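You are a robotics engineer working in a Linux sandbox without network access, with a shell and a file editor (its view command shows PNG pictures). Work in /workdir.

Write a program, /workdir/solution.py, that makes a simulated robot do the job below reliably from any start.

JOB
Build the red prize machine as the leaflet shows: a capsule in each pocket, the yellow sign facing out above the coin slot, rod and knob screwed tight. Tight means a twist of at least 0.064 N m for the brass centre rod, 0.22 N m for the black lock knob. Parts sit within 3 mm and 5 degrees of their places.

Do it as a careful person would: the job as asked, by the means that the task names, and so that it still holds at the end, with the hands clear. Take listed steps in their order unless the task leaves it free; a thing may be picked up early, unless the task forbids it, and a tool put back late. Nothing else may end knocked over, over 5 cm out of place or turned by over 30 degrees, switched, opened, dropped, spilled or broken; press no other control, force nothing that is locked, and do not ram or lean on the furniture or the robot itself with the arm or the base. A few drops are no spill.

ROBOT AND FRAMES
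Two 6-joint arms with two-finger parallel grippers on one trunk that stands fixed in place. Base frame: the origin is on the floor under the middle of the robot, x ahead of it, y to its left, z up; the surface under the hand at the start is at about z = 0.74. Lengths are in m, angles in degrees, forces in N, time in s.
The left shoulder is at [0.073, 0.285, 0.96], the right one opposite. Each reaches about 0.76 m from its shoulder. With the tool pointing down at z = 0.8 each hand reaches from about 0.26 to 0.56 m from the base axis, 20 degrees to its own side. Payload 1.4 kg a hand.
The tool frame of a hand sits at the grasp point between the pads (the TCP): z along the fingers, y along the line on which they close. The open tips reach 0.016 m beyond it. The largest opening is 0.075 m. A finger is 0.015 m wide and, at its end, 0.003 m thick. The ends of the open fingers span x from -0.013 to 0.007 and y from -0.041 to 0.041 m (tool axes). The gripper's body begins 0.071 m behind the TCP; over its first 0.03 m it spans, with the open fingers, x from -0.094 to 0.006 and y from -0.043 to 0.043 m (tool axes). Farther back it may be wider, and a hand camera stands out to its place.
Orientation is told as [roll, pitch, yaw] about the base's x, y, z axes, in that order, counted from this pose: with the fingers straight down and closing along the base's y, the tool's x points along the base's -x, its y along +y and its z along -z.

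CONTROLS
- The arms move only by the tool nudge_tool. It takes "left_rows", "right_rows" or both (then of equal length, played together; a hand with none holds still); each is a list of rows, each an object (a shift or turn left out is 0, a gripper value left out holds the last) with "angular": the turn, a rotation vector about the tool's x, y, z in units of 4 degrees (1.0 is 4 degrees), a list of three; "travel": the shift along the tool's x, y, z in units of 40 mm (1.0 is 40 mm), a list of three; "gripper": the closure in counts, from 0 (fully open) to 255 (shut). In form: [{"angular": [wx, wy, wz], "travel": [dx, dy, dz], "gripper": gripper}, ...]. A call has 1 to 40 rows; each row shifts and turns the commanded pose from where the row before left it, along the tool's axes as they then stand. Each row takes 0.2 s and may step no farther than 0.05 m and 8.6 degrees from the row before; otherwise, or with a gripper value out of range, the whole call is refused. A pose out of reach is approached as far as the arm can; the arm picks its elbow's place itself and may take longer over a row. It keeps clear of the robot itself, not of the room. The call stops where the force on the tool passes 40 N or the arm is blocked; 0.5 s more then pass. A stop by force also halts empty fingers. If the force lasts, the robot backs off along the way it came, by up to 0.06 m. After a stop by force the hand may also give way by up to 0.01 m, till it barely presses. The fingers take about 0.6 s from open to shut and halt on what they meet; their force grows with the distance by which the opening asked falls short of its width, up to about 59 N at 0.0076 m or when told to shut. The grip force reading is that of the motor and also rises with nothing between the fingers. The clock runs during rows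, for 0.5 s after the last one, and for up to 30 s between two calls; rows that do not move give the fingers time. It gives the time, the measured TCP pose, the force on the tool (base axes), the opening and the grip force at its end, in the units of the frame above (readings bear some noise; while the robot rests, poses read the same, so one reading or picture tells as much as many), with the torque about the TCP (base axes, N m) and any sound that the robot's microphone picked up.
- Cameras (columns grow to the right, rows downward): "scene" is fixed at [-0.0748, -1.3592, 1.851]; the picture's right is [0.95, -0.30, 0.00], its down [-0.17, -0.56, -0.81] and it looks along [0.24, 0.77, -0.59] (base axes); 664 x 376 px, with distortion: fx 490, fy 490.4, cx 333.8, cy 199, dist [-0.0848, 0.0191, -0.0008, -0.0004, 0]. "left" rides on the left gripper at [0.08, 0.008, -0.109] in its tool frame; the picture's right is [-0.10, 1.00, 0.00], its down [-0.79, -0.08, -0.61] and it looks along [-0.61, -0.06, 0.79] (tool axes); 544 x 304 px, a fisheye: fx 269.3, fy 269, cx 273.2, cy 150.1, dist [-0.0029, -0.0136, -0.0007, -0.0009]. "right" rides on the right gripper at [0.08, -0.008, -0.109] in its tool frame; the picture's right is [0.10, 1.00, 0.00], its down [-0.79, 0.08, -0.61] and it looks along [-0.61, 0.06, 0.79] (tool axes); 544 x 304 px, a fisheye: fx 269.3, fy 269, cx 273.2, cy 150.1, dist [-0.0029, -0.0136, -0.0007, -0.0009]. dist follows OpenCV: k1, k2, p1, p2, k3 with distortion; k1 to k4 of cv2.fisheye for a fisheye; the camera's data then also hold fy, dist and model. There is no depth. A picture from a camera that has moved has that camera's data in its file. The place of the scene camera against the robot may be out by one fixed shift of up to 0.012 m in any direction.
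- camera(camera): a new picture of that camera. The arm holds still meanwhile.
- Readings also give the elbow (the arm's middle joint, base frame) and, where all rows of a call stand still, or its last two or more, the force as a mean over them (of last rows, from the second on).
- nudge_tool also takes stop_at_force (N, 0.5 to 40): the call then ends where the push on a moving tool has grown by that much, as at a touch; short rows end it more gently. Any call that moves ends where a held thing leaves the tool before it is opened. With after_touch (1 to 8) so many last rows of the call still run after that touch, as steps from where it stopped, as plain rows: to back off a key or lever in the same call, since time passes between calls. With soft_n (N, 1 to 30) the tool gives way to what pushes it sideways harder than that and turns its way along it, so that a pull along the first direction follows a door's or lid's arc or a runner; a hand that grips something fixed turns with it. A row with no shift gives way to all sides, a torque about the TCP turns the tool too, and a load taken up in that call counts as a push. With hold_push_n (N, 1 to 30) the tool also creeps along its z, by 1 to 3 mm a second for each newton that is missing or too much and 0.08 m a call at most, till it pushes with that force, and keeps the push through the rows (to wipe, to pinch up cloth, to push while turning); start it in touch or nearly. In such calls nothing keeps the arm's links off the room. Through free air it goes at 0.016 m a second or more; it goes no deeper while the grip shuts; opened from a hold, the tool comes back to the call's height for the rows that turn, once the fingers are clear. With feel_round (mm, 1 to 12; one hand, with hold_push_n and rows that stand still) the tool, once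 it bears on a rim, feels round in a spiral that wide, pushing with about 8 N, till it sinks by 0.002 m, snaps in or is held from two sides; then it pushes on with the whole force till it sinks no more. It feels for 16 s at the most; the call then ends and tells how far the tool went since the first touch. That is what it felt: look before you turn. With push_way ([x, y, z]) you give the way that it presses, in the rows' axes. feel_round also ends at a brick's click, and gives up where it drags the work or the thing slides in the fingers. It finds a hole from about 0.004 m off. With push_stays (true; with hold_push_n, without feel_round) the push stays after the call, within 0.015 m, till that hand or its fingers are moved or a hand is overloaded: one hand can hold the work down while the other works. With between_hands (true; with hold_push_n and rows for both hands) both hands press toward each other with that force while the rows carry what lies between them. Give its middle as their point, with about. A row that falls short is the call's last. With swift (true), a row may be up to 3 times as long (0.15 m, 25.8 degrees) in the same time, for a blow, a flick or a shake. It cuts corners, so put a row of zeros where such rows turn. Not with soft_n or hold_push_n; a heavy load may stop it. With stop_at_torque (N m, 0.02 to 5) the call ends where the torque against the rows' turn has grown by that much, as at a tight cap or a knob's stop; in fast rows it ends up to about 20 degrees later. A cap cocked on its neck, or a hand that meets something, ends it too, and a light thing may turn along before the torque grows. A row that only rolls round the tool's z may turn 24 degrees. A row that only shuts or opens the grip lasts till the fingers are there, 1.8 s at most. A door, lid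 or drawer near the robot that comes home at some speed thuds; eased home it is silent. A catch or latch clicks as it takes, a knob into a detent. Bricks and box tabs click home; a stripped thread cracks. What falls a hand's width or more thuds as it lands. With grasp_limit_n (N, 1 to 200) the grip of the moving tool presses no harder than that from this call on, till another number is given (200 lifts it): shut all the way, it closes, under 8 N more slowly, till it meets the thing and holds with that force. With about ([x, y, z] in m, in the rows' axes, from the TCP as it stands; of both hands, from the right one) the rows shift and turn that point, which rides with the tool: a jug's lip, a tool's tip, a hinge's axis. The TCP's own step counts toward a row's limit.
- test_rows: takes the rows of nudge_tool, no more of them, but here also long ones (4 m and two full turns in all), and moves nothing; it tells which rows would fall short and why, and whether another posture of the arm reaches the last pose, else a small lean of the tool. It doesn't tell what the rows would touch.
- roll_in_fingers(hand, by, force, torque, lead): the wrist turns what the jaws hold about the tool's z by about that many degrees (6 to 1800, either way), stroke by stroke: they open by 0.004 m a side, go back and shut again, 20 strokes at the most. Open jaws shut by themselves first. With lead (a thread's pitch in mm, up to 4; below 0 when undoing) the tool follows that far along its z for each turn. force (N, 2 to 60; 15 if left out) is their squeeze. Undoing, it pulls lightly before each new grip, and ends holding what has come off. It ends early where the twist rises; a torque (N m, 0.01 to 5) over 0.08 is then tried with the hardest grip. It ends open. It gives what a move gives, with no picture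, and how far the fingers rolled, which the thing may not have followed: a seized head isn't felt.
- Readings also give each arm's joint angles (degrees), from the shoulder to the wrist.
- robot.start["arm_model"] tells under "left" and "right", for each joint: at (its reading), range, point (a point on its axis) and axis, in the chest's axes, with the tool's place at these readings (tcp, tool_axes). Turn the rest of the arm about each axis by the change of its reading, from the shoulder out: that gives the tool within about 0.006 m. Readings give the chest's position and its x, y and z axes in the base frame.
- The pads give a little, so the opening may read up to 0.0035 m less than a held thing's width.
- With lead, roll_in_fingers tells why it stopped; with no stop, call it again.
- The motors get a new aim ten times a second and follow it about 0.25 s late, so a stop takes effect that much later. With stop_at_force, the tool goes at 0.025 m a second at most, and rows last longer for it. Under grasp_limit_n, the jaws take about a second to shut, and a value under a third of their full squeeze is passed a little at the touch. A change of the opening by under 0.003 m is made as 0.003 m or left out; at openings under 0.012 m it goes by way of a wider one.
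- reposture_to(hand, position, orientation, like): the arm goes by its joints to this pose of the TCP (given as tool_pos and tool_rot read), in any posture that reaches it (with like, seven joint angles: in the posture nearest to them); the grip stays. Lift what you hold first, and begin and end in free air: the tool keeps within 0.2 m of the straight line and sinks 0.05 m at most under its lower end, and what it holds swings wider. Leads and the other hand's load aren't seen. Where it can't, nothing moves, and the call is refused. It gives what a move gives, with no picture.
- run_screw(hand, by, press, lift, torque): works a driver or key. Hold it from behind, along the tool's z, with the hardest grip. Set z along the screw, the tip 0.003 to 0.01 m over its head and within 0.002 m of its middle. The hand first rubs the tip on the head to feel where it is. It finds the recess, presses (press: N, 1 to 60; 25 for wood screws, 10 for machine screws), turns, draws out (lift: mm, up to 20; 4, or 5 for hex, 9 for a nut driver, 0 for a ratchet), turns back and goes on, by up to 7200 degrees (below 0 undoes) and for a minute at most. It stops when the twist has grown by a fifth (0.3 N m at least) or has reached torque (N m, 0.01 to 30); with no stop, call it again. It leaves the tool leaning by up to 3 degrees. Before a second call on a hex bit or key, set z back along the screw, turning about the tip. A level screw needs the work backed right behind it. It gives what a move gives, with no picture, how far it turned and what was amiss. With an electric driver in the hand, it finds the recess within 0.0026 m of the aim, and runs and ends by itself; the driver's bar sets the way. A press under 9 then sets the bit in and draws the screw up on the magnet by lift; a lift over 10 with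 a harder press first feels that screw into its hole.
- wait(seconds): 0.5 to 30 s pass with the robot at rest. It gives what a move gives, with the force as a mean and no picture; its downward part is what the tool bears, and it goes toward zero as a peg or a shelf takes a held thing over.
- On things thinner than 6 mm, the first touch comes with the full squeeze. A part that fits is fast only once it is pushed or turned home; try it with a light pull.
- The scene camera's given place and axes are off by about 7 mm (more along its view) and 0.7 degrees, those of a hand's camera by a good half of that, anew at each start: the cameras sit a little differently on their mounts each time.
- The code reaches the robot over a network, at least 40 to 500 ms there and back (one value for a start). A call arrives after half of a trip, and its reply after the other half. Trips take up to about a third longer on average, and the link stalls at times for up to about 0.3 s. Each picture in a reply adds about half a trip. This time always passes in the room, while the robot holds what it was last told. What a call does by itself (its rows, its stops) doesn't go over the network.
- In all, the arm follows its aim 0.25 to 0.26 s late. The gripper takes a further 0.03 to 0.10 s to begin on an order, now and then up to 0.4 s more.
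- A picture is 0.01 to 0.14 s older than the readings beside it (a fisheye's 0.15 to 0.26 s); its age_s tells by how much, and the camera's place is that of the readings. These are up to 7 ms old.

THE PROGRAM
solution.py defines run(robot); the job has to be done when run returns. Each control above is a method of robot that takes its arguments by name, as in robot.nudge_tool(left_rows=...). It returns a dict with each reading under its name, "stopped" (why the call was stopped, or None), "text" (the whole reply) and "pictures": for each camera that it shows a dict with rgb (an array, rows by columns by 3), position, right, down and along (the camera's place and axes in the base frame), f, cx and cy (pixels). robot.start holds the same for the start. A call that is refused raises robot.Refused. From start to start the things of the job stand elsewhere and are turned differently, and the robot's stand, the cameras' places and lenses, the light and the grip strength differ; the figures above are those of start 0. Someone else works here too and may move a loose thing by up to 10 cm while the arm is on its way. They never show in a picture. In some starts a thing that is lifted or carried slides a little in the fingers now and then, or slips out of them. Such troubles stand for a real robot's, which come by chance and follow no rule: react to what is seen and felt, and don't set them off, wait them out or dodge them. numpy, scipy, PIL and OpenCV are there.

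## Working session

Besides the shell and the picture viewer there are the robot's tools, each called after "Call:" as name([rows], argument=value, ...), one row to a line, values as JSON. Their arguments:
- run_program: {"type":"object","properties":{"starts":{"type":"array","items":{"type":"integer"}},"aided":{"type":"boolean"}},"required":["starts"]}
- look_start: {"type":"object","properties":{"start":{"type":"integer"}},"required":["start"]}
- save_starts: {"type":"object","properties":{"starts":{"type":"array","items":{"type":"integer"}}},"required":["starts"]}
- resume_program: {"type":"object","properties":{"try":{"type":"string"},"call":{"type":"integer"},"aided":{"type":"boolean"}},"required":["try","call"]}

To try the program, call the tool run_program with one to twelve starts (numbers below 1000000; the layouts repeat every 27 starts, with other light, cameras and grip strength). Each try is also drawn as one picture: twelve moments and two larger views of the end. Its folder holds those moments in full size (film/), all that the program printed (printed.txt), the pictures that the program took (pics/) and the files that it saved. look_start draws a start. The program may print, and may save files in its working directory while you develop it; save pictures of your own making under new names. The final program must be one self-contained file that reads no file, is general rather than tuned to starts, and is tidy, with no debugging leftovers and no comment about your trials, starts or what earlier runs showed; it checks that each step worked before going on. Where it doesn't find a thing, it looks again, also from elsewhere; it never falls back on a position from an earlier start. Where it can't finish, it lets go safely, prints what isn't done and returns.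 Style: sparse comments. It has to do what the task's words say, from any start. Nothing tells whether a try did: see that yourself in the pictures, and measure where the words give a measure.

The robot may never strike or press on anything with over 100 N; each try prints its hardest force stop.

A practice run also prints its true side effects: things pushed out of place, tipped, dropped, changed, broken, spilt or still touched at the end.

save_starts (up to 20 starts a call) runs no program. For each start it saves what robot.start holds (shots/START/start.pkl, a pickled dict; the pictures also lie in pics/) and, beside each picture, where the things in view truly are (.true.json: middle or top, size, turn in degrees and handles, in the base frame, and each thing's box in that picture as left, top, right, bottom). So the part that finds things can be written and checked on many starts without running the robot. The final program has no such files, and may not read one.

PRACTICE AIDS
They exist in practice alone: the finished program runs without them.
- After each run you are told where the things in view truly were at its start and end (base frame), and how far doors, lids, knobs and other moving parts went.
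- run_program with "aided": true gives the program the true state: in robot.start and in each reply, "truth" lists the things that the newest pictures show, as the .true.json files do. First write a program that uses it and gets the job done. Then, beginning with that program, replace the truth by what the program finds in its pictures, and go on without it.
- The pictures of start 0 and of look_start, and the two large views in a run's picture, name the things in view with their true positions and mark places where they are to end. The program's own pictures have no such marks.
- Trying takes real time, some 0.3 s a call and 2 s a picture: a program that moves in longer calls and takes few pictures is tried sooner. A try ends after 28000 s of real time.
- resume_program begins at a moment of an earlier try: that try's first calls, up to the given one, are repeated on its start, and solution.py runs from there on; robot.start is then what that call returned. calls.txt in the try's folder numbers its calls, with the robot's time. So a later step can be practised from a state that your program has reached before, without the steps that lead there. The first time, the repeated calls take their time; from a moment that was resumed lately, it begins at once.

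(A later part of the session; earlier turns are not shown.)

View /tmp/a.png

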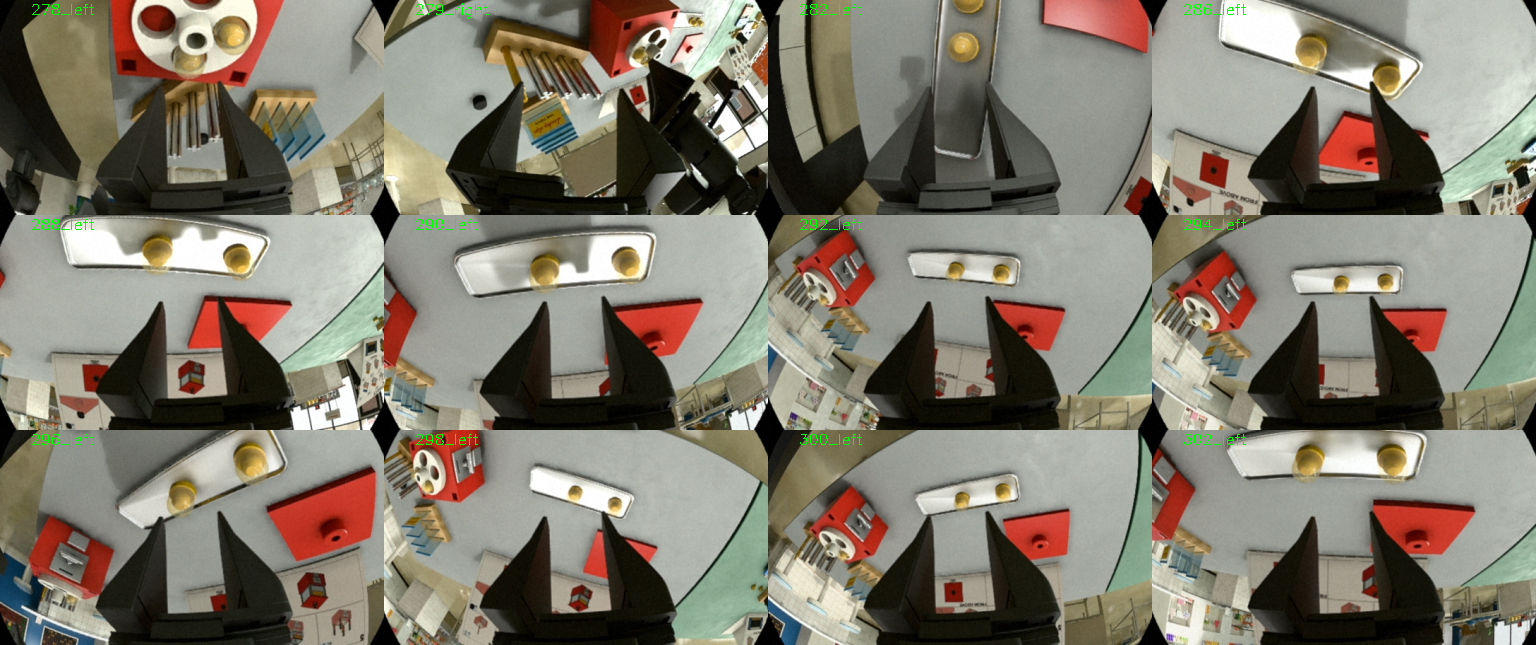

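View /tmp/b.png

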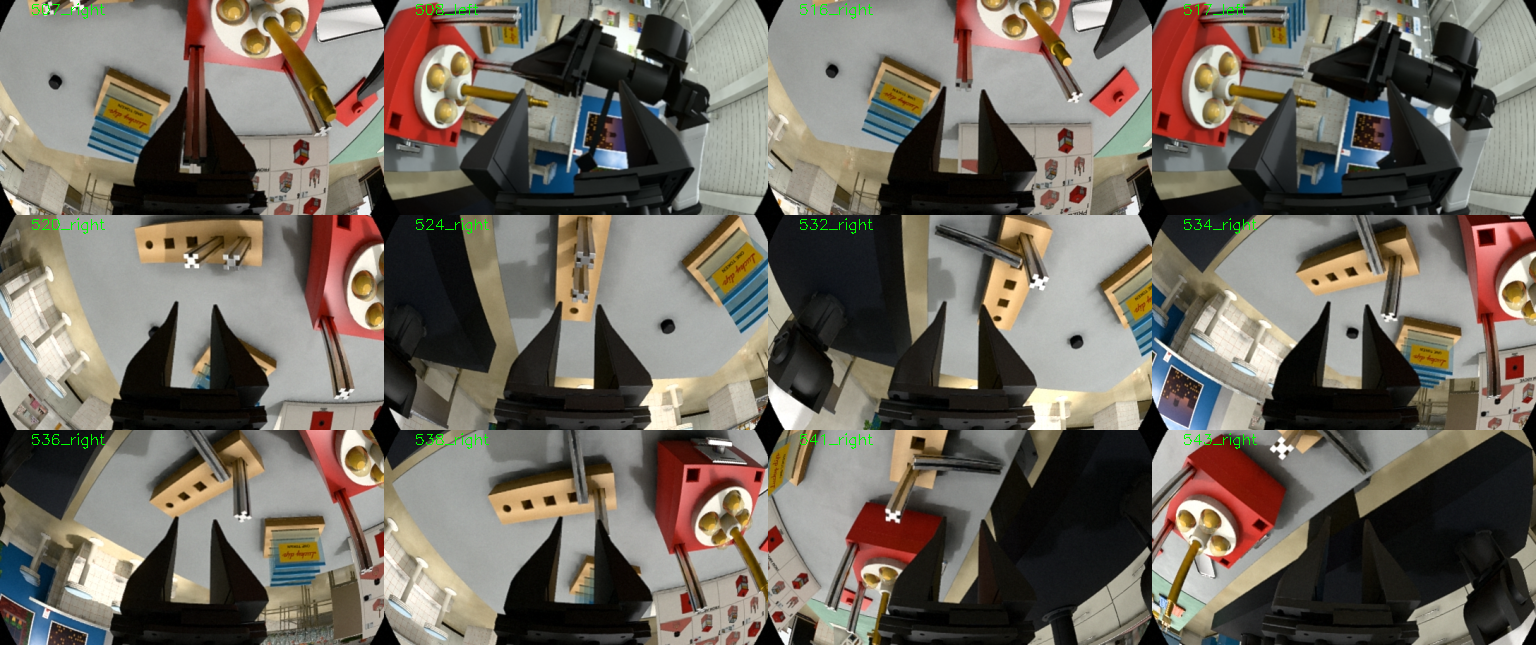

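```bash
cd /workdir && wc -l src/*.py && cat src/d_parts.py src/g_find.py
```

```text
   106 src/a_head.py
   139 src/b_kin.py
   404 src/c_vis.py
   113 src/c_wfind.py
    80 src/d_parts.py
    50 src/d_robot.py
   154 src/e_room.py
   272 src/f_rig.py
   161 src/g_find.py
   459 src/h_work.py
   268 src/i_move.py
   156 src/j_job.py
  2362 total


# ---------------------------------------------------------------- the kit (origins at the foot, z up)

DECK, DRIVE_TOP, CORNER, POCKET = 0.092, 0.102, 0.057, 0.03
QUARTERS = np.arange(4) * math.pi / 2
CORNERS = [(x, y) for x in (-CORNER, CORNER) for y in (-CORNER, CORNER)]


def grooved(z):
    side = [(-7, -7), (-2.2, -7), (-2.2, -3.7), (2.2, -3.7), (2.2, -7)]
    return outline([tuple(apply(yawed(a), (x / 1000, y / 1000, z))) for a in QUARTERS for x, y in side], 0.002)


def block(name, hx, hy, height, slots=(), grain=2.0):
    return Shape(name, [rectangle(hx, hy, height), rectangle(hx, hy, 0, 0.008), *slots], [Box(hx, hy, 0, height)], grain=grain)


BASE = Shape("base", [rectangle(0.07, 0.07, DECK), rectangle(0.07, 0.07, 0.002, 0.006), uprights(0.07, 0.07, 0, DECK, 0.006),
              rectangle(0.0112, 0.0112, DRIVE_TOP, 0.003), circle(0.004, DRIVE_TOP)]
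             + [rectangle(0.0077, 0.0077, DECK, 0.003, x, y) for x, y in CORNERS],
             [Box(0.07, 0.07, 0, DECK), Box(0.011, 0.011, DECK, DRIVE_TOP),
              Box(0.034, 0.002, 0.002, 0.087, y=-0.072), Box(0.025, 0.011, 0.04, 0.07, y=-0.081)])
WHEEL = Shape("wheel", [circle(0.0491, 0.014), circle(0.0491, 0, 0.006), circle(0.012, 0.0359), circle(0.0065, 0.0359, 0.002)]
              + [circle(0.0148, 0.014, 0.003, POCKET * math.cos(a), POCKET * math.sin(a)) for a in QUARTERS],
              [Cylinder(0.049, 0, 0.014, sides=False), Cylinder(0.012, 0.014, 0.036)], 0.9)
CAPSULE = Shape("capsule", [circle(0.0139, 0.001, 0.002), circle(0.0139, 0.01, 0.002)],
                [Cylinder(0.0139, 0, 0.01), Ball(0.0093, 0.016), Cylinder(0.0137, 0.01, 0.0195, clear=True),
                 Ball(0.0137, 0.0195, clear=True)], 0.1, yellowness)
ROD = Shape("rod", [circle(0.0037, 0, 0.002), circle(0.0057, 0.0077, 0.002), circle(0.0057, 0.12, 0.002), circle(0.0037, 0.133, 0.002)],
            [Cylinder(0.0037, 0, 0.0077), Cylinder(0.00575, 0.0077, 0.12), Cylinder(0.0038, 0.12, 0.133)], 1.1, yellowness)
POST = Shape("post", [grooved(0.124), grooved(0), uprights(0.0068, 0.0068, 0, 0.124), uprights(0.0021, 0.0068, 0, 0.124, 0.008),
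                      uprights(0.0068, 0.0021, 0, 0.124, 0.008)], [Box(0.0069, 0.0069, 0, 0.1234)], 0.55)
PANE_EDGES = [rectangle(0.053, 0.0014, z) for z in (0, 0.0063, 0.0939, 0.1)] + [uprights(0.053, 0.0015, 0.006, 0.094, 0.006)]
PANE_SOLIDS = [Box(0.053, 0.0015, 0, 0.0063), Box(0.053, 0.0015, 0.0939, 0.1), Box(0.052, 0.0015, 0, 0.093, clear=True)]
PANE = Shape("pane", PANE_EDGES, PANE_SOLIDS, 0.45, blueness)
SIGN = Shape("sign pane", PANE_EDGES + [outline([(x, -0.0017, z) for x, z in
                                    ((-0.0425, 0.046), (0.0425, 0.046), (0.0425, 0.087), (-0.0425, 0.087))])],
             PANE_SOLIDS + [Box(0.042, 0.0002, 0.0465, 0.0865, y=-0.0015)], 0.45,
             lambda rgb: np.maximum(blueness(rgb), yellowness(rgb)))
LID = Shape("lid", [rectangle(0.0698, 0.0698, 0.0098), rectangle(0.0698, 0.0698, 0), circle(0.0166, 0.0278), circle(0.0064, 0.028, 0.002)],
            [Box(0.07, 0.07, 0, 0.0098), Cylinder(0.0168, 0.0098, 0.0275)], 3.0)
KNOB = Shape("knob", [circle(0.015, 0, 0.002), circle(0.015, 0.016), circle(0.0132, 0.0185, 0.002)],
             [Cylinder(0.015, 0, 0.016), Cylinder(0.0132, 0.016, 0.0185, sides=False)], 0.3)
POST_RACK = block("post rack", 0.096, 0.03, 0.035)
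PANE_ROW = (-0.054, -0.018, 0.018, 0.054)
PANE_RACK = block("pane rack", 0.0663, 0.071, 0.022, [rectangle(0.054, 0.0026, 0.022, 0.01, y=y) for y in PANE_ROW], 3.0)
TRAY = block("capsule tray", 0.099, 0.0285, 0.011)

WARM = (WOOD, YELLOW)
SLOTS = {POST_RACK: [(POST, shift(x, 0, 0.005)) for x in (-0.072, -0.036, 0, 0.036)] + [(ROD, shift(0.072, 0, 0.005))],
         PANE_RACK: [(shape, shift(0, y, 0.005)) for shape, y in zip((SIGN, PANE, PANE, PANE), PANE_ROW)],
         TRAY: [(CAPSULE, shift(x, 0, 0.004)) for x in (-0.0705, -0.0235, 0.0235, 0.0705)]}


def spots(radius, z, places):
    return np.vstack([circle(radius, z, 0.008, x, y) for x, y in places])


def bars(z, ys):
    return np.vstack([line((-0.055, y, z), (0.055, y, z), 0.018) for y in ys])


CAPSULE_ROW = [(x, 0) for x in (-0.0705, -0.0235, 0.0235, 0.0705)]
PATTERNS = {
    LID: Pattern(90, ((RED,), 1, rectangle(0.064, 0.064, 0.01, 0.016)), ((RED,), -1, rectangle(0.08, 0.08, 0.01, 0.02))),
    WHEEL: Pattern(90, ((WHITE,), 0.6, circle(0.046, 0.014, 0.014)), ((WHITE,), -0.6, circle(0.057, 0.014, 0.018)),
                   ((DARK, BLACK), 0.5, spots(0.009, 0.014, [(POCKET, 0), (0, POCKET), (-POCKET, 0), (0, -POCKET)])),
                   ((DARK, BLACK), -0.5, circle(0.046, 0.014, 0.014))),
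    KNOB: Pattern(1, ((DIMNESS,), 1.5, circle(0.009, 0.014, 0.005)), ((BLACK, DARK), 0.2, circle(0.009, 0.014, 0.005)),
                  ((DIMNESS,), -1.5, circle(0.024, 0.014, 0.012)), ((RED, WHITE, WOOD), -0.3, circle(0.024, 0.014, 0.012))),
    TRAY: Pattern(180, (WARM, 1, spots(0.006, 0.018, CAPSULE_ROW)), (WARM, -0.6, rectangle(0.1, 0.025, 0.018, 0.02)),
                  (WARM, -0.4, spots(0.002, 0.018, [(-0.047, 0), (0, 0), (0.047, 0)]))),
    POST_RACK: Pattern(360, (WARM, 0.8, rectangle(0.09, 0.024, 0.035, 0.014)), (WARM, -0.8, rectangle(0.107, 0.041, 0.035, 0.018)),
                       ((GOLD,), 0.2, [(0.072, 0, 0.115)]), ((GOLD,), 0.2, [(0.072, 0, 0.07)])),
    PANE_RACK: Pattern(360, ((BLUE,), 0.7, bars(0.102, PANE_ROW)), ((BLUE,), -0.4, bars(0.102, (-0.036, 0, 0.036))),
                       (WARM, 0.5, rectangle(0.06, 0.065, 0.022, 0.02)), (WARM, -0.5, rectangle(0.077, 0.082, 0.022, 0.022)),
                       ((GOLD,), 0.3, line((-0.045, -0.055, 0.072), (0.045, -0.055, 0.072), 0.018))),
}
PORTABLE = (WHEEL, KNOB, LID)


# ---------------------------------------------------------------- finding things

LOOKOUTS = [(0.4, 0.05), (0.4, 0.33), (0.62, 0.3), (0.62, -0.05), (0.62, -0.3), (0.4, -0.33)]


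def own_axes(body, twists):
    """Twists given in a body's axes about its origin, as twists in base axes about its middle."""
    shifts, turns = body.pose[:3, :3] @ twists[:3], body.pose[:3, :3] @ twists[3:]
    return np.vstack([shifts - skew(body.middle - body.pos) @ turns, turns])


class Finder(Rig):
    """Finds the kit on the table, and finds a thing again when it has been moved."""

    def refine(self, views, free, fixed=()):
        """Fits the free bodies, and the cameras within their play."""
        cameras = {view: view.arm.play(view.joints, view.eye) for view in views}
        return Fit(views, list(free) + list(fixed), {**cameras, **free}, self.room.bodies)

    def riders(self, holder):
        return [body for body in self.room.bodies if body.holder is holder]

    def clearest(self, views, body, count=4):
        """The views that show the body best."""
        top = apply(body.pose, body.shape.skin[body.shape.skin[:, 2] > 0.3 * body.shape.height])
        others = [other for other in self.room.bodies if other is not body and other.holder is not body]
        merit = np.array([view.sees(top, others).mean() ** 2 * (view.eye - body.middle)[2]
                          / np.linalg.norm(view.eye - body.middle) ** 3 for view in views])
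        return [views[i] for i in np.argsort(-merit)[:count] if merit[i] > 0.15 * merit.max()]

    def place(self, views, thing, doubt):
        """Fits a thing that stands on the table. Panes lean in their slots, so they are fitted one by one."""
        panes, fits = self.riders(thing) if thing.shape is PANE_RACK else [], []
        for share in (0.4, 0.7, 1.0):
            fits.append(self.refine(views, {thing: share * doubt * spread(6, 6, 0, 0, 0, 5)}, [] if panes else self.riders(thing)))
            fits[-1].undo()
        fit = max(fits, key=lambda fit: fit.score(thing))
        fit.adopt()
        for pane in panes if fit.shows(thing, count=50) else ():
            before, pane.seat = pane.seat, pane.slot
            if not self.refine(views, {pane: own_axes(pane, spread(0.7, 0.7, 0, 4, 0, 0.3))}).shows(pane):
                pane.seat = before
            fit.adopt()
        return fit

    def spot(self, thing, views):
        """Searches the views for a thing that stands on the table. False if it is not seen."""
        before, others = thing.pose, [b for b in self.room.standing() if b is not thing and b.holder is None]
        poses, found = [pose for score, pose in PATTERNS[thing.shape].search(views) if score > 0.25], []
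        if self.room.bounds and thing.shape in SLOTS:
            poses = [before] + [pose @ yawed(math.pi * (pose[:3, 0] @ before[:3, 0] < 0)) for pose in poses]
        for thing.pose in poses:
            if all(other.distance(thing.middle) > 0.012 for other in others):
                some = self.clearest(views, thing)
                self.place(some, thing, 1.0)
                fit = self.place(some, thing, 0.4)
                self.note('spot', fit, thing)
                if fit.shows(thing, 0.62, 30):
                    return True
                if fit.shows(thing, 0.43 if thing.shape is TRAY else 0.55, 30):
                    found.append((fit.support(thing)[0], thing.pose))
        thing.pose = max(found, key=lambda entry: entry[0])[1] if found else before
        return bool(found)

    def search(self, things, views, places):
        """Finds the things in these views, and in more of them taken round the given places."""
        floor, self.room.floor = self.room.floor, TABLE + 0.145
        try:
            for scatter in (0.0, 0.05, 0.1):
                for place in places:
                    views = views + self.glance(*self.room.rng.normal(place, scatter))
                things = [thing for thing in things if not (views and self.spot(thing, views))]
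                if not things:
                    return views
                places = LOOKOUTS if scatter else places
        finally:
            self.room.floor = floor
        raise Trouble(f"the {things[0].name} is not to be seen")

    def calibrate(self, count):
        """Looks at the base from many postures of each arm, and over again if it has not stayed put. Returns the views."""
        for limit in (30, 60, 150, np.inf):
            sightings = {}
            if all(self.sight_base(arm, more, sightings) for arm, more in ((self.right, count), (self.left, count), (self.right, 1))):
                self.note('misfits %s' % np.round(self.learn(sightings.values(), keep=False)).astype(int))
                if max(self.learn(sightings.values(), keep=False)) < limit:
                    break
            self.learn([], keep=False)
            self.follow_base() if self.calibrated else self.find_base()
        else:
            raise Trouble("the hands get no good look at the base")
        self.learn(sightings.values())
        self.calibrated = True
        for view in sightings:
            view.pose = view.arm.tool(view.joints) @ view.arm.lens()
        return list(sightings)

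    def survey(self):
        """Finds the base, calibrates both arms on it, and finds all else."""
        self.find_base()
        views = self.calibrate(8)
        things = [Body(shape, shift(z=-9)) for shape in PATTERNS]
        self.room.bodies += things + [Body(shape, seat, thing) for thing in things for shape, seat in SLOTS.get(thing.shape, ())]
        views = self.search(things, views, LOOKOUTS)
        self.room.stake_out()
        self.find_front(views)

    def every(self, *shapes):
        return [body for body in self.room.bodies if body.shape in shapes]

    def find_front(self, views):
        """Turns the model of the base so that its coin plate is on the one side that is not red."""
        plate = np.array(list(itertools.product(np.linspace(-0.027, 0.027, 7), [-0.0745], np.linspace(0.01, 0.08, 9))))
        others = [body for body in self.room.bodies if body is not self.base]
        views = [view for view in views if self.frame_base(view, False)]
        for attempt in range(9):
            evidence = np.zeros(4)
            for (i, angle), view in itertools.product(enumerate(QUARTERS), views):
                pose = self.base.pose @ yawed(angle)
                points = apply(pose, plate)
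                seen = view.sees(points, others) & (unit(points - view.eye) @ pose[:3, 1] > 0.2)
                evidence[i] += ((1 - 2 * redness(view.colours(view.project(points)[None])[0])) * seen).mean()
            order = np.argsort(-evidence)
            self.note('front %s' % evidence)
            if evidence[order[0]] - evidence[order[1]] > 0.5 and evidence[order[0]] > -0.2:
                self.base.pose = self.base.pose @ yawed(QUARTERS[order[0]])
                return
            side = self.base.pose @ yawed(QUARTERS[order[attempt % 2]])
            for arm in sorted(self.arms, key=lambda arm: arm.side * side[1, 1]):
                self.park(self.room.other(arm))
                view = self.look(arm, apply(side, plate[::8]), (0.18, 0.4), (20, 70), share=0.6)
                if view:
                    views.append(view)
                    if not self.track([view]):
                        views.clear()
                        self.follow_base()
                    break
        raise Trouble("the base's coin slot is not to be seen")

    def follow_base(self):
        """Finds the base again after it has been moved."""
        before = self.base.pose
        spots = table_grid(0.008).reshape(-1, 3)
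        spots = spots[np.linalg.norm(spots - self.base.pos, axis=1) < 0.14]
        for _ in range(4):
            views = self.glance(*before[:2, 3])
            found = [yawed(heading(before) + wrap(heading(pose) - heading(before), math.pi / 2), pose[:3, 3])
                     for view in views for pose in red_boxes(view, 0.07, DECK, spots)]
            for self.base.pose in [before] + found if views else ():
                for doubt in (1.0, 0.3):
                    fit = self.refine(views, {self.base: doubt * spread(7, 7, 0, 0, 0, 5)})
                self.note('base', fit, self.base)
                if fit.support(self.base)[0] > 0.7 and fit.support(self.base)[1] > 80:
                    return self.loosen_base(0.006)
            self.base.pose = before
        raise Trouble("the base is not to be seen")

    def note(self, *what):
        pass
```

```bash
cd /workdir && cat src/h_work.py
```

```text
# ---------------------------------------------------------------- handling

def grips(heights, tilts, turns, sideways=(0,), by_tips=False):
    """Tool poses in a part's frame, with their costs; heights maps the fingertips' heights to costs."""
    poses, costs = [], []
    for (z, z_cost), tilt, turn, x in itertools.product(heights.items(), tilts, turns, sideways):
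        tool = pitched(-tilt * DEG) @ DOWN
        tip = apply(tool, (0.007 * np.sign(tilt), 0, 0.016))
        poses.append(yawed(turn * DEG) @ shift(x - by_tips * max(tip[0], 0), 0, z - tip[2]) @ tool)
        costs.append(z_cost + (abs(tilt - 8) / 30) ** 2 + abs(x) * 30)
    return np.array(poses), np.array(costs)


class Kind:
    """How one kind of part is taken, carried and put in.

    width and gape are the fingers' openings on it and round it; draw lifts it out of its rack;
    entry is its height over its seat at the first touch, short the height at which it is let go,
    caught the height under which it finds the rest of its way by itself; span is the half length
    that has to line up; loose and seated tell how it may lie off."""

    def __init__(self, holds, width, gape, force, draw, entry, loose, seated=None, short=0.0, caught=0.003, span=0.0):
        self.holds, self.costs = holds
        self.width, self.gape, self.force = width, gape, force
        self.draw, self.entry, self.short, self.caught, self.span = draw, entry, short, caught, span
        self.loose, self.seated = spread(*loose), spread(*seated or (1, 1, 0, 0, 0, 0))

    def held_at(self, opening):
        return -min(0.004, 0.6 * self.width) < opening - self.width < 0.0016


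Source = namedtuple("Source", "holder seat grasp hold draw")
PITCH, THREAD = 0.00125, {ROD: 0.0075, KNOB: 0.008}
FLAT = (POST, PANE, SIGN)
PECKS = 0.001 * np.array([(0, 0), (0, 0), (0, 0), (0, 1), (0, -1), (1, 0), (-1, 0), (1, 1), (-1, -1), (1, -1), (-1, 1), (0, 0)])
ROUND, SQUARE, TILTS = range(0, 360, 15), range(0, 360, 90), range(-10, 71, 10)
KINDS = {
    WHEEL: Kind(grips({0.017: 0}, TILTS, ROUND), 0.0228, 0.045, 40, 0.03, 0.01, (4, 4, 0, 0, 0, 4), (0.5, 0.5, 0, 0, 0, 2),
                span=0.015),
    CAPSULE: Kind(grips({0.013: 0, 0.017: 4}, TILTS, ROUND), 0.026, 0.04, 14, 0.03, 0.014, (3, 3, 0, 0, 0, 0), short=0.005, caught=0.007),
    ROD: Kind(grips({0.065: 0, 0.085: 0.4}, TILTS, ROUND), 0.011, 0.028, 60, 0.045, 0.027, (3, 3, 0, 1, 1, 0), (0.4, 0.4, 0, 0.1, 0.1, 0),
              caught=0.008),
    POST: Kind(grips({0.062: 0, 0.085: 0.4}, TILTS, SQUARE), 0.0132, 0.028, 50, 0.045, 0.024, (3, 3, 0, 1, 1, 2),
               (0.6, 0.6, 0, 0.2, 0.2, 1.5), caught=0.013, span=0.01),
    PANE: Kind(grips({0.07: 0, 0.08: 0.3}, range(-40, 71, 10), (0, 180), (0, -0.015)), 0.002, 0.018, 60, 0.035, 0.1,
               (3, 3, 0, 2, 0.3, 1.5), caught=0.009, span=0.053),
    LID: Kind(grips({0.0125: 0}, TILTS, ROUND), 0.0347, 0.055, 60, 0.03, 0.041, (4, 4, 0, 0, 0, 3), span=0.05),
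    KNOB: Kind(grips({0.003: 0}, TILTS, ROUND), 0.029, 0.05, 35, 0.03, 0.005, (4, 4, 0, 0, 0, 0)),
}
KINDS[SIGN] = KINDS[PANE]
KINDS[BASE] = Kind(grips({DECK + 0.0015: 0}, TILTS, SQUARE, by_tips=True), 0.022, 0.042, 60, 0, 0, (4, 4, 0, 0, 0, 3))
KINDS[PANE_RACK] = Kind(grips({0.075: 0, 0.085: 1.5}, range(-40, 71, 10), (0, 180), (0.02, 0, -0.02, -0.04)), 0.002, 0.028, 60,
                        0, 0, (4, 4, 0, 0, 0, 3))
WALLS = [yawed(angle) @ shift(0, -CORNER, DECK) for angle in QUARTERS]


class Worker(Finder):
    """Takes parts and puts them in their seats."""

    def __init__(self, robot):
        super().__init__(robot)
        self.tried = []

    def play(self, arm, path, opening=None, **options):
        through = super().play(arm, path, opening, **options)
        if arm.held and not KINDS[arm.held.shape].held_at(arm.opening):
            part, arm.held = arm.held, None
            part.seat = yawed(heading(part.pose), (*part.pos[:2], TABLE))
            self.fingers(arm, KINDS[part.shape].gape)
            raise Trouble(f"the {part.name} slipped out of the fingers")
        return through

    def confirm(self, view, part, doubt=1.0):
        """Fits a part that is not in the fingers. False if it is not there, None if too little of its place is in view."""
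        before = {body: body.seat for body in self.room.bodies}
        seen = True
        if part.holder not in (None, self.base):
            fit = self.place([view], part.holder, 0.7 * doubt)
            self.note('holder', fit, part.holder)
            if fit.samples < 70:
                fit.undo()
            else:
                seen, doubt = fit.shows(part.holder, 0.36 if part.holder.shape is TRAY else 0.54), 0.5
        fit = self.refine([view], {part: own_axes(part, doubt * KINDS[part.shape].loose)})
        self.note('confirm', fit, part)
        if seen and fit.shows(part, 0.33 if part.shape is CAPSULE else 0.5):
            return True
        for body, seat in before.items():
            body.seat = seat
        return None if seen and fit.samples < 30 else False

    def locate(self, arm, part):
        """Takes a close look at a part, and searches for it if it is not where it was."""
        for attempt in range(4):
            thing = part.holder or part
            top = part.skin[part.shape.skin[:, 2] > part.shape.height - 0.01]
            self.park(self.room.other(arm))
            view = self.look(arm, top, (0.16, 0.34 + 0.04 * attempt), (45, 80),
                             lambda q, cameras: -6 * np.linalg.norm(cameras[:, :3, 3] - part.middle, axis=1),
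                             [part], 0.9 - 0.1 * attempt, [thing.skin] * (thing.shape is PANE_RACK), 5000)
            if view and self.confirm(view, part):
                return
            if thing is self.base:
                self.follow_base()
            elif thing.shape in PATTERNS and (attempt or thing is part):
                self.search([thing], [], [thing.pos[:2]] * 2)
        raise Trouble(f"the {part.name} is not to be seen")

    @staticmethod
    def racked(part):
        return part.holder is not None and part.holder.shape is PANE_RACK

    def neighbours(self, part):
        """The panes beside this one in the rack, which a finger may tip out of its way."""
        return [pane for pane in self.riders(part.holder) if pane is not part and self.racked(pane)]

    def tipped(self, part):
        """The pose in which a part is gripped: a pane is tipped in its slot toward the robot."""
        if not self.racked(part):
            return part.pose
        upright = yawed(heading(part.pose), part.pos)
        return upright @ frame(about(0, 4 * DEG * upright[:2, 1] @ unit((part.pos - self.right.foot)[:2])))

    def astride(self, part, holds):
        """The tool's poses with the open fingers round the part."""
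        tools = self.tipped(part) @ holds
        tools[..., 3] = (part.pose @ holds)[..., 3]
        return tools

    def handroom(self, arm, q, part):
        """The room round the hand at the part, with nothing else between the fingers."""
        kind = KINDS[part.shape]
        return np.min([self.room.clearance(arm, q, opening, [part], loaded=False, alone=True, yielding=self.neighbours(part))
                       for opening in (kind.gape, kind.width / 2)], axis=0)

    def staleness(self, thing, arm, q):
        """A cost for postures like those in which the thing has been tried for."""
        return sum(2 * np.exp(-(self.room.effort(q, old) / 0.08) ** 2) for *key, old in self.tried if key == [thing, arm])

    def choose(self, part, seats):
        """The arm, hold and seat that suit best, or None."""
        kind, turn = KINDS[part.shape], 1.8 * (part.shape in THREAD)
        stages = ((-turn, kind.short), (-turn / 2, kind.entry / 2), (0, kind.entry + 0.012), (0, 0.7 * self.rise(part)))
        options = []
        for arm in self.arms:
            tools = self.astride(part, kind.holds)
            taking = np.array([arm.solve(shift(z=z) @ tools) for z in (0, self.draw(part), self.rise(part))])
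            usable = arm.margin(taking).min(0)
            for i in np.flatnonzero(usable > 3):
                usable[i] *= self.handroom(arm, taking[0, i], part)[0] > 0.0015
            stale = self.staleness(part, arm, taking[0])
            for seat in seats:
                putting = np.array([arm.solve(self.base.pose @ seat @ yawed(a, UP * z) @ kind.holds) for a, z in stages])
                margin = np.minimum(usable, arm.margin(putting).min(0))
                cost = kind.costs + stale + 8 / np.maximum(margin, 1) + 0.3 * self.room.effort(taking[0], putting[0])
                options += [(cost[i], arm, i, seat, np.vstack([taking[:, i], putting[:, i]])) for i in np.flatnonzero(margin > 3)]
        best = None
        for cost, arm, i, seat, q in sorted(options, key=lambda option: option[0])[:1000]:
            if best and cost > best[0]:
                break
            room = self.handroom(arm, q, part)
            cost += 0.004 / max(np.delete(room, [0, 3]).min(), 1e-4)
            if room.min() > 0.0015 and (best is None or cost < best[0]):
                best = cost, arm, kind.holds[i], seat
        return best and best[1:]

    @staticmethod
    def rise(part):
        """How far above its hold the hand comes in."""
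        return part.shape.height - KINDS[part.shape].holds[:, 2, 3].min() + 0.025

    def draw(self, part):
        """How far the part is lifted to come free."""
        kind = KINDS[part.shape]
        return kind.entry + 0.01 if part.holder is self.base else kind.draw

    def go(self, arm, pose, opening=None):
        goal = arm.solve(pose)
        if arm.margin(goal) < 0:
            raise Trouble(f"the {arm.name} arm does not reach")
        if self.room.clearance(arm, goal)[0] < min(0.02, self.room.clearance(arm, goal, alone=True)[0]):
            self.park(self.room.other(arm))
        for room in (0.02, 0.02, 0.012, 0.008):
            if self.travel(arm, goal, opening, room):
                return
            self.park(self.room.other(arm))
        raise Trouble(f"no way for the {arm.name} arm")

    def headroom(self, arm, pose, most):
        """How far, up to most, the arm's reach lets the tool rise from pose."""
        heights = np.linspace(0, most, 16)
        within = arm.margin(arm.solve(np.array([shift(z=z) @ pose for z in heights[1:]]))) > 0.5
        return heights[np.cumprod(within).sum()]

    def grip(self, arm, part, hold, gape):
        """Comes down on a part and shuts the fingers on it."""
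        kind = KINDS[part.shape]
        above = shift(z=self.rise(part)) @ self.astride(part, hold)
        self.go(arm, above, gape)
        self.settle(arm, above, within=0.0015)
        if self.confirm(self.view(arm), part, 0.4) is False:
            raise Trouble(f"the {part.name} is not under the hand")
        low = shift(z=0.002) @ self.astride(part, hold)
        self.slide(arm, shift(z=self.headroom(arm, low, self.rise(part))) @ low, low, 0.008)
        if not np.allclose(part.pose, self.tipped(part)):
            part.pose = self.tipped(part)
            self.slide(arm, low, part.pose @ hold, 0.003)
        self.settle(arm, part.pose @ hold, within=0.0012)
        if np.linalg.norm((arm.tool() - part.pose @ hold)[:3, 3]) < 0.005:
            self.fingers(arm, 0, kind.force)
        if not kind.held_at(arm.opening):
            self.withdraw(arm, part, gape)
            raise Trouble(f"the fingers missed the {part.name}")

    def unclasp(self, arm, gape):
        self.play(arm, [arm.joints] * 2)
        self.fingers(arm, gape)
        if arm.adrift and arm.margin(arm.joints) > 1:
            self.settle(arm, arm.tool(), within=0.002)

    def withdraw(self, arm, part, gape):
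        self.unclasp(arm, gape)
        rise = self.headroom(arm, arm.tool(), self.rise(part))
        if rise:
            self.slide(arm, arm.tool(), shift(z=rise) @ arm.tool(), 0.008)

    def nearer(self, part):
        return self.left if part.pos[1] > 0 else self.right

    def take(self, part, seats):
        """Grips the part with a hold that suits one of the seats. Returns the arm and that seat."""
        choice = self.choose(part, seats)
        self.locate(choice[0] if choice else self.nearer(part), part)
        choice = self.choose(part, seats)
        if not choice:
            raise Trouble(f"no hold on the {part.name} brings it to its place")
        arm, hold, seat = choice
        self.note('fetch %s %s tilt %.0f' % (part.name, arm.name, lean(hold @ DOWN) / DEG))
        self.tried.append((part, arm, arm.solve(self.astride(part, hold))))
        self.grip(arm, part, hold, KINDS[part.shape].gape)
        arm.grasp = inverse(arm.tool()) @ part.pose
        arm.grasp[1, 3] -= (arm.grasp @ np.r_[hold[:3, 3], 1])[1]
        arm.held, arm.source = part, Source(part.holder, part.seat, arm.grasp.copy(), hold, self.draw(part))
        part.holder, part.seat = None, part.pose
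        return arm, seat

    def lift(self, arm):
        """Draws the gripped part out of its place."""
        part, source = arm.held, arm.source
        start = (source.holder.pose @ source.seat if source.holder else source.seat) @ source.hold
        self.slide(arm, start, shift(z=max(source.draw, self.headroom(arm, start, source.draw + 0.02))) @ start, 0.006)
        if arm.tool()[2, 3] - start[2, 3] < 0.5 * source.draw:
            self.slide(arm, arm.tool(), start, 0.004)
            self.release(arm, source.holder, source.seat)
            raise Trouble(f"the {part.name} does not come free")

    def watch(self, arm, seat, used):
        """The other hand looks at the held part over its seat, along the line on which the fingers close,
        from a place not yet used."""
        watcher, across, skin = self.room.other(arm), arm.tool()[:3, 1], arm.held.shape.skin
        foot = apply(self.base.pose @ seat, skin[skin[:, 2] < 0.001] + UP * (KINDS[arm.held.shape].entry + 0.007))

        def crosswise(q, cameras):
            eyes = cameras[:, :3, 3]
            rays = eyes - foot.mean(0)
            stale = sum(np.exp(-((eyes - view.eye) ** 2).sum(1) / 0.07 ** 2) for view in used)
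            return 3 * np.minimum(np.abs(unit(rays) @ across), 0.75) - 6 * np.linalg.norm(rays, axis=1) - stale

        if watcher.opening < 0.07:
            self.fingers(watcher, 0.075)
        for share in (0.7, 0.4):
            view = self.look(watcher, foot, (0.16, 0.36), (18, 60), crosswise, share=share, also=[arm.held.skin, self.deck()], count=8000)
            if view:
                return used.append(view)

    @staticmethod
    def square_up(arm):
        """The pads centre the held part, and lay a flat one along themselves."""
        across = unit(arm.grasp[1, :3] * [1, 1, 0])
        across = across.round() if arm.held.shape in FLAT else across
        arm.grasp = frame(rotation(np.cross(arm.grasp[:3, :3] @ across, [0, 1, 0]))) @ arm.grasp
        arm.grasp[1, 3] = 0
        arm.held.pose = arm.tool() @ arm.grasp

    @staticmethod
    def leeway(arm, doubt):
        """One-sigma twists by which the held part may lie off: in the fingers, and with the hand."""
        part, tool = arm.held, arm.tool()
        axes = np.array([np.cross(tool[:3, 1], part.pose[:3, 2]), tool[:3, 1], part.pose[:3, 2]]).T
        sigmas = spread(1.5 * doubt, 0.5, 1.5 * doubt, 0.35, 2 * doubt, 0.35 if part.shape in FLAT else 1.2 * doubt)
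        shifts, turns = (axes @ half for half in np.split(sigmas, 2))
        return np.vstack([shifts - skew(part.middle - tool[:3, 3]) @ turns, turns])

    def find_slip(self, arm, views, most):
        """Finds how far, up to most, the held part has slid down in the fingers."""
        part, scored = arm.held, []
        self.note('SNAP', (arm, views))
        self.square_up(arm)
        overlap = part.shape.height + 0.016 - inverse(arm.grasp)[2, 3]
        for slip in np.arange(0, max(0.001, min(most, 0.45 * overlap)), 0.005):
            part.pose = shift(z=-slip) @ arm.tool() @ arm.grasp
            fit = self.refine(views, {part: self.leeway(arm, 1.3)}, [self.base])
            scored.append((fit.score(part) - 4 * (slip > 0), inverse(arm.tool()) @ part.pose))
            fit.undo()
        self.note('slip ' + ' '.join('%.0f(%.0f)' % (s, 1e3 * (arm.tool() @ (arm.grasp - g))[2, 3]) for s, g in scored))
        arm.grasp = max(scored, key=lambda entry: entry[0])[1]

    def measure(self, arm, views, doubt, anchors):
        """Finds how the held part, and the seated parts that are to take it, lie against the machine."""
        part = arm.held
        self.square_up(arm)
        free = {body: own_axes(body, doubt * KINDS[body.shape].seated) for body in anchors}
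        fit = self.refine(views, {**free, part: self.leeway(arm, doubt)}, [self.base])
        arm.grasp = inverse(arm.tool()) @ part.pose
        return fit

    def aimed(self, arm, seat, height):
        """The tool's pose with the held part that high over its seat."""
        return self.base.pose @ shift(z=height) @ seat @ inverse(arm.grasp)

    def offset(self, part, seat):
        """The twist from the seat to the part, in the seat's axes."""
        return twist_between(np.eye(4), inverse(self.base.pose @ seat) @ part.pose)

    def trued(self, seat, anchors):
        """The seat, moved to where the parts that form it stand."""
        if not anchors:
            return seat
        if anchors[0].shape is WHEEL:
            wheel = anchors[0].seat
            return yawed(wrap(heading(wheel), math.pi / 2), (*wheel[:2, 3], 0)) @ seat
        tops = np.array([apply(body.seat, (0, 0, body.shape.height))[:2] for body in anchors])
        turn = 0.0
        if len(anchors) > 1:
            found, meant = (p - p.mean(0) for p in (tops @ [1, 1j], np.sign(tops) @ [1, 1j]))
            turn = np.angle(found @ meant.conj())
        return yawed(heading(seat) + turn, (*tops.mean(0), seat[2, 3]))

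    def hover(self, arm, seat, anchors, aside):
        """Brings the held part just over its seat, watched by both cameras.

        Returns the true seat, or None if the base is no longer there."""
        part = arm.held
        kind = KINDS[part.shape]
        for turn in range(4):
            views = [self.view(arm), self.view(self.room.other(arm))]
            if not self.track(views):
                self.note('lost base')
                return None
            over = self.offset(part, seat)[2] - kind.entry
            if not turn:
                self.find_slip(arm, views, over + 0.004)
            fit = self.measure(arm, views, 0.4 if turn else 1.0, anchors)
            if max(fit.support(part, view)[0] for view in views) < (0.45 if part.shape is CAPSULE else 0.6):
                fit.undo()
                arm.grasp = inverse(arm.tool()) @ part.pose
                fit = self.measure(arm, views, 2.5, anchors)
            true = self.trued(seat, anchors) @ aside
            off = self.offset(part, true)
            self.note("hover", fit, part, off)
            if turn and (turn == 3 or np.linalg.norm(off * [1, 1, 0, 0.02, 0.02, kind.span]) < 0.0007):
                return true
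            if off[2] > kind.entry + 0.012:
                self.slide(arm, arm.tool(), self.aimed(arm, true, kind.entry + 0.007), 0.006)
            self.settle(arm, self.aimed(arm, true, kind.entry + 0.004), part.pos)

    def lower(self, arm, seat, end):
        """Lets the held part down till it is that high over its seat or comes to bear. Returns its height."""
        kind = KINDS[arm.held.shape]
        aim = height = self.offset(arm.held, seat)[2]
        while height > end + 0.001 and height - aim < 0.009:
            step = 0.009 if height > kind.entry - 0.008 else 0.016
            start, aim = aim, max(min(aim, height) - step, min(end - 0.003, aim - 0.004))
            self.slide(arm, self.aimed(arm, seat, start), self.aimed(arm, seat, aim), step / 6, shake=0.8)
            height = self.offset(arm.held, seat)[2]
            self.note("low %.1f" % (aim * 1e3), None, None, self.offset(arm.held, seat))
        return height

    def back_off(self, arm, seat, height):
        self.play(arm, [arm.joints] * 2)
        self.slide(arm, arm.tool(), self.aimed(arm, seat, height), 0.005)

    def insert(self, arm, seat, anchors=()):
        """Puts the held part in. Where it lands on a rim, lifts it, looks again and tries next to it."""
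        part, used, true = arm.held, [], None
        kind = KINDS[part.shape]
        for attempt, (x, y) in enumerate(PECKS):
            height = kind.entry + 0.008 + 0.8 * self.headroom(arm, self.aimed(arm, seat, kind.entry + 0.008), 0.025)
            if true is None:
                self.go(arm, self.aimed(arm, seat, height))
            if true is None or attempt % 2 == 0:
                self.watch(arm, seat, used)
            true = self.hover(arm, seat, anchors, shift(x, y))
            if true is None:
                self.follow_base()
                continue
            down = self.lower(arm, true, kind.short) < kind.caught
            off = twist_between(self.base.pose @ true, part.pose, part.middle)
            if down and np.linalg.norm(off * [1, 1, 0, 0, 0, kind.span]) < 0.004:
                return true @ shift(-x, -y)
            self.back_off(arm, true, height)
        raise Trouble(f"the {part.name} does not go in")

    def release(self, arm, holder=None, seat=None):
        part, arm.held = arm.held, None
        part.holder, part.seat = holder, part.pose if seat is None else seat
        self.withdraw(arm, part, KINDS[part.shape].gape)

    def sweep(self, arm, grip, start, end, rise=(0, 0), **options):
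        """Swings the tool round the machine's axis. Returns the angle reached, and whether that is the end."""
        count = 2 + int(abs(end - start) / (8 * DEG))
        poses = [self.base.pose @ yawed(a, UP * z) @ grip for a, z in np.linspace((start, rise[0]), (end, rise[1]), count)]
        through = self.play(arm, arm.solve(np.array(poses)), **options)
        return end + wrap(heading(arm.tool() @ inverse(poses[-1]))), through

    def stroke(self, arm, part, grip):
        """The widest free span of angles round the machine's axis."""
        angles = np.arange(-36, 37) * 5 * DEG
        q = arm.solve(np.array([self.base.pose @ yawed(a) @ grip for a in angles]))
        free = arm.margin(q) > 5
        free[free] = self.handroom(arm, q[free], part) > 0.002
        low = high = 36
        while low > 0 and free[low - 1] and low > 4:
            low -= 1
        while high < 72 and free[high + 1] and high - low < 34:
            high += 1
        return angles[high], angles[low]

    def screw(self, arm, seat, torque):
        """Turns the held part clockwise, stroke by stroke, till it is down and resists with that torque."""
        part = arm.held
        kind, turns = KINDS[part.shape], THREAD[part.shape] / PITCH
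        slip = (inverse(arm.grasp) - arm.source.hold)[2, 3]
        grip = inverse(self.base.pose) @ shift(z=-self.offset(part, seat)[2] - slip) @ arm.tool()
        high, low = self.stroke(arm, part, grip)
        angle = self.sweep(arm, grip, 0, low, (-0.005, -0.005), stop_at_torque=torque)[0] if slip < 0.003 else 0.0
        turned, stops, sunk = -angle / (2 * math.pi), 0, 0.0
        arm.held, part.holder, part.seat = None, self.base, shift(z=-THREAD[part.shape]) @ seat
        while stops < (2 if turned > turns - 1 else 5) and turned < 2 * turns + 1 and high - low > 0.5:
            sunk = -PITCH * min(turned, turns)
            self.unclasp(arm, kind.gape)
            self.sweep(arm, grip, angle, high, (sunk, sunk))
            self.settle(arm, self.base.pose @ yawed(high, UP * sunk) @ grip, within=0.0015)
            self.fingers(arm, 0, kind.force)
            angle = high
            if not kind.held_at(arm.opening):
                break
            angle, through = self.sweep(arm, grip, high, low, (sunk, sunk - 0.001), stop_at_torque=torque)
            turned += (high - angle) / (2 * math.pi)
            stops = 0 if through else stops + kind.held_at(arm.opening)
            self.note("stroke", None, None, np.array([turned * .36, arm.opening, 0, angle, 0, 0]))
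        self.unclasp(arm, kind.gape)
        self.sweep(arm, grip, angle, 0.0, (sunk, sunk))
        self.withdraw(arm, part, kind.gape)
        if stops < 2:
            raise Trouble(f"the {part.name} does not come tight")
        print(f"The {part.name} resists {torque} N m after {turned:.1f} turns.")
```

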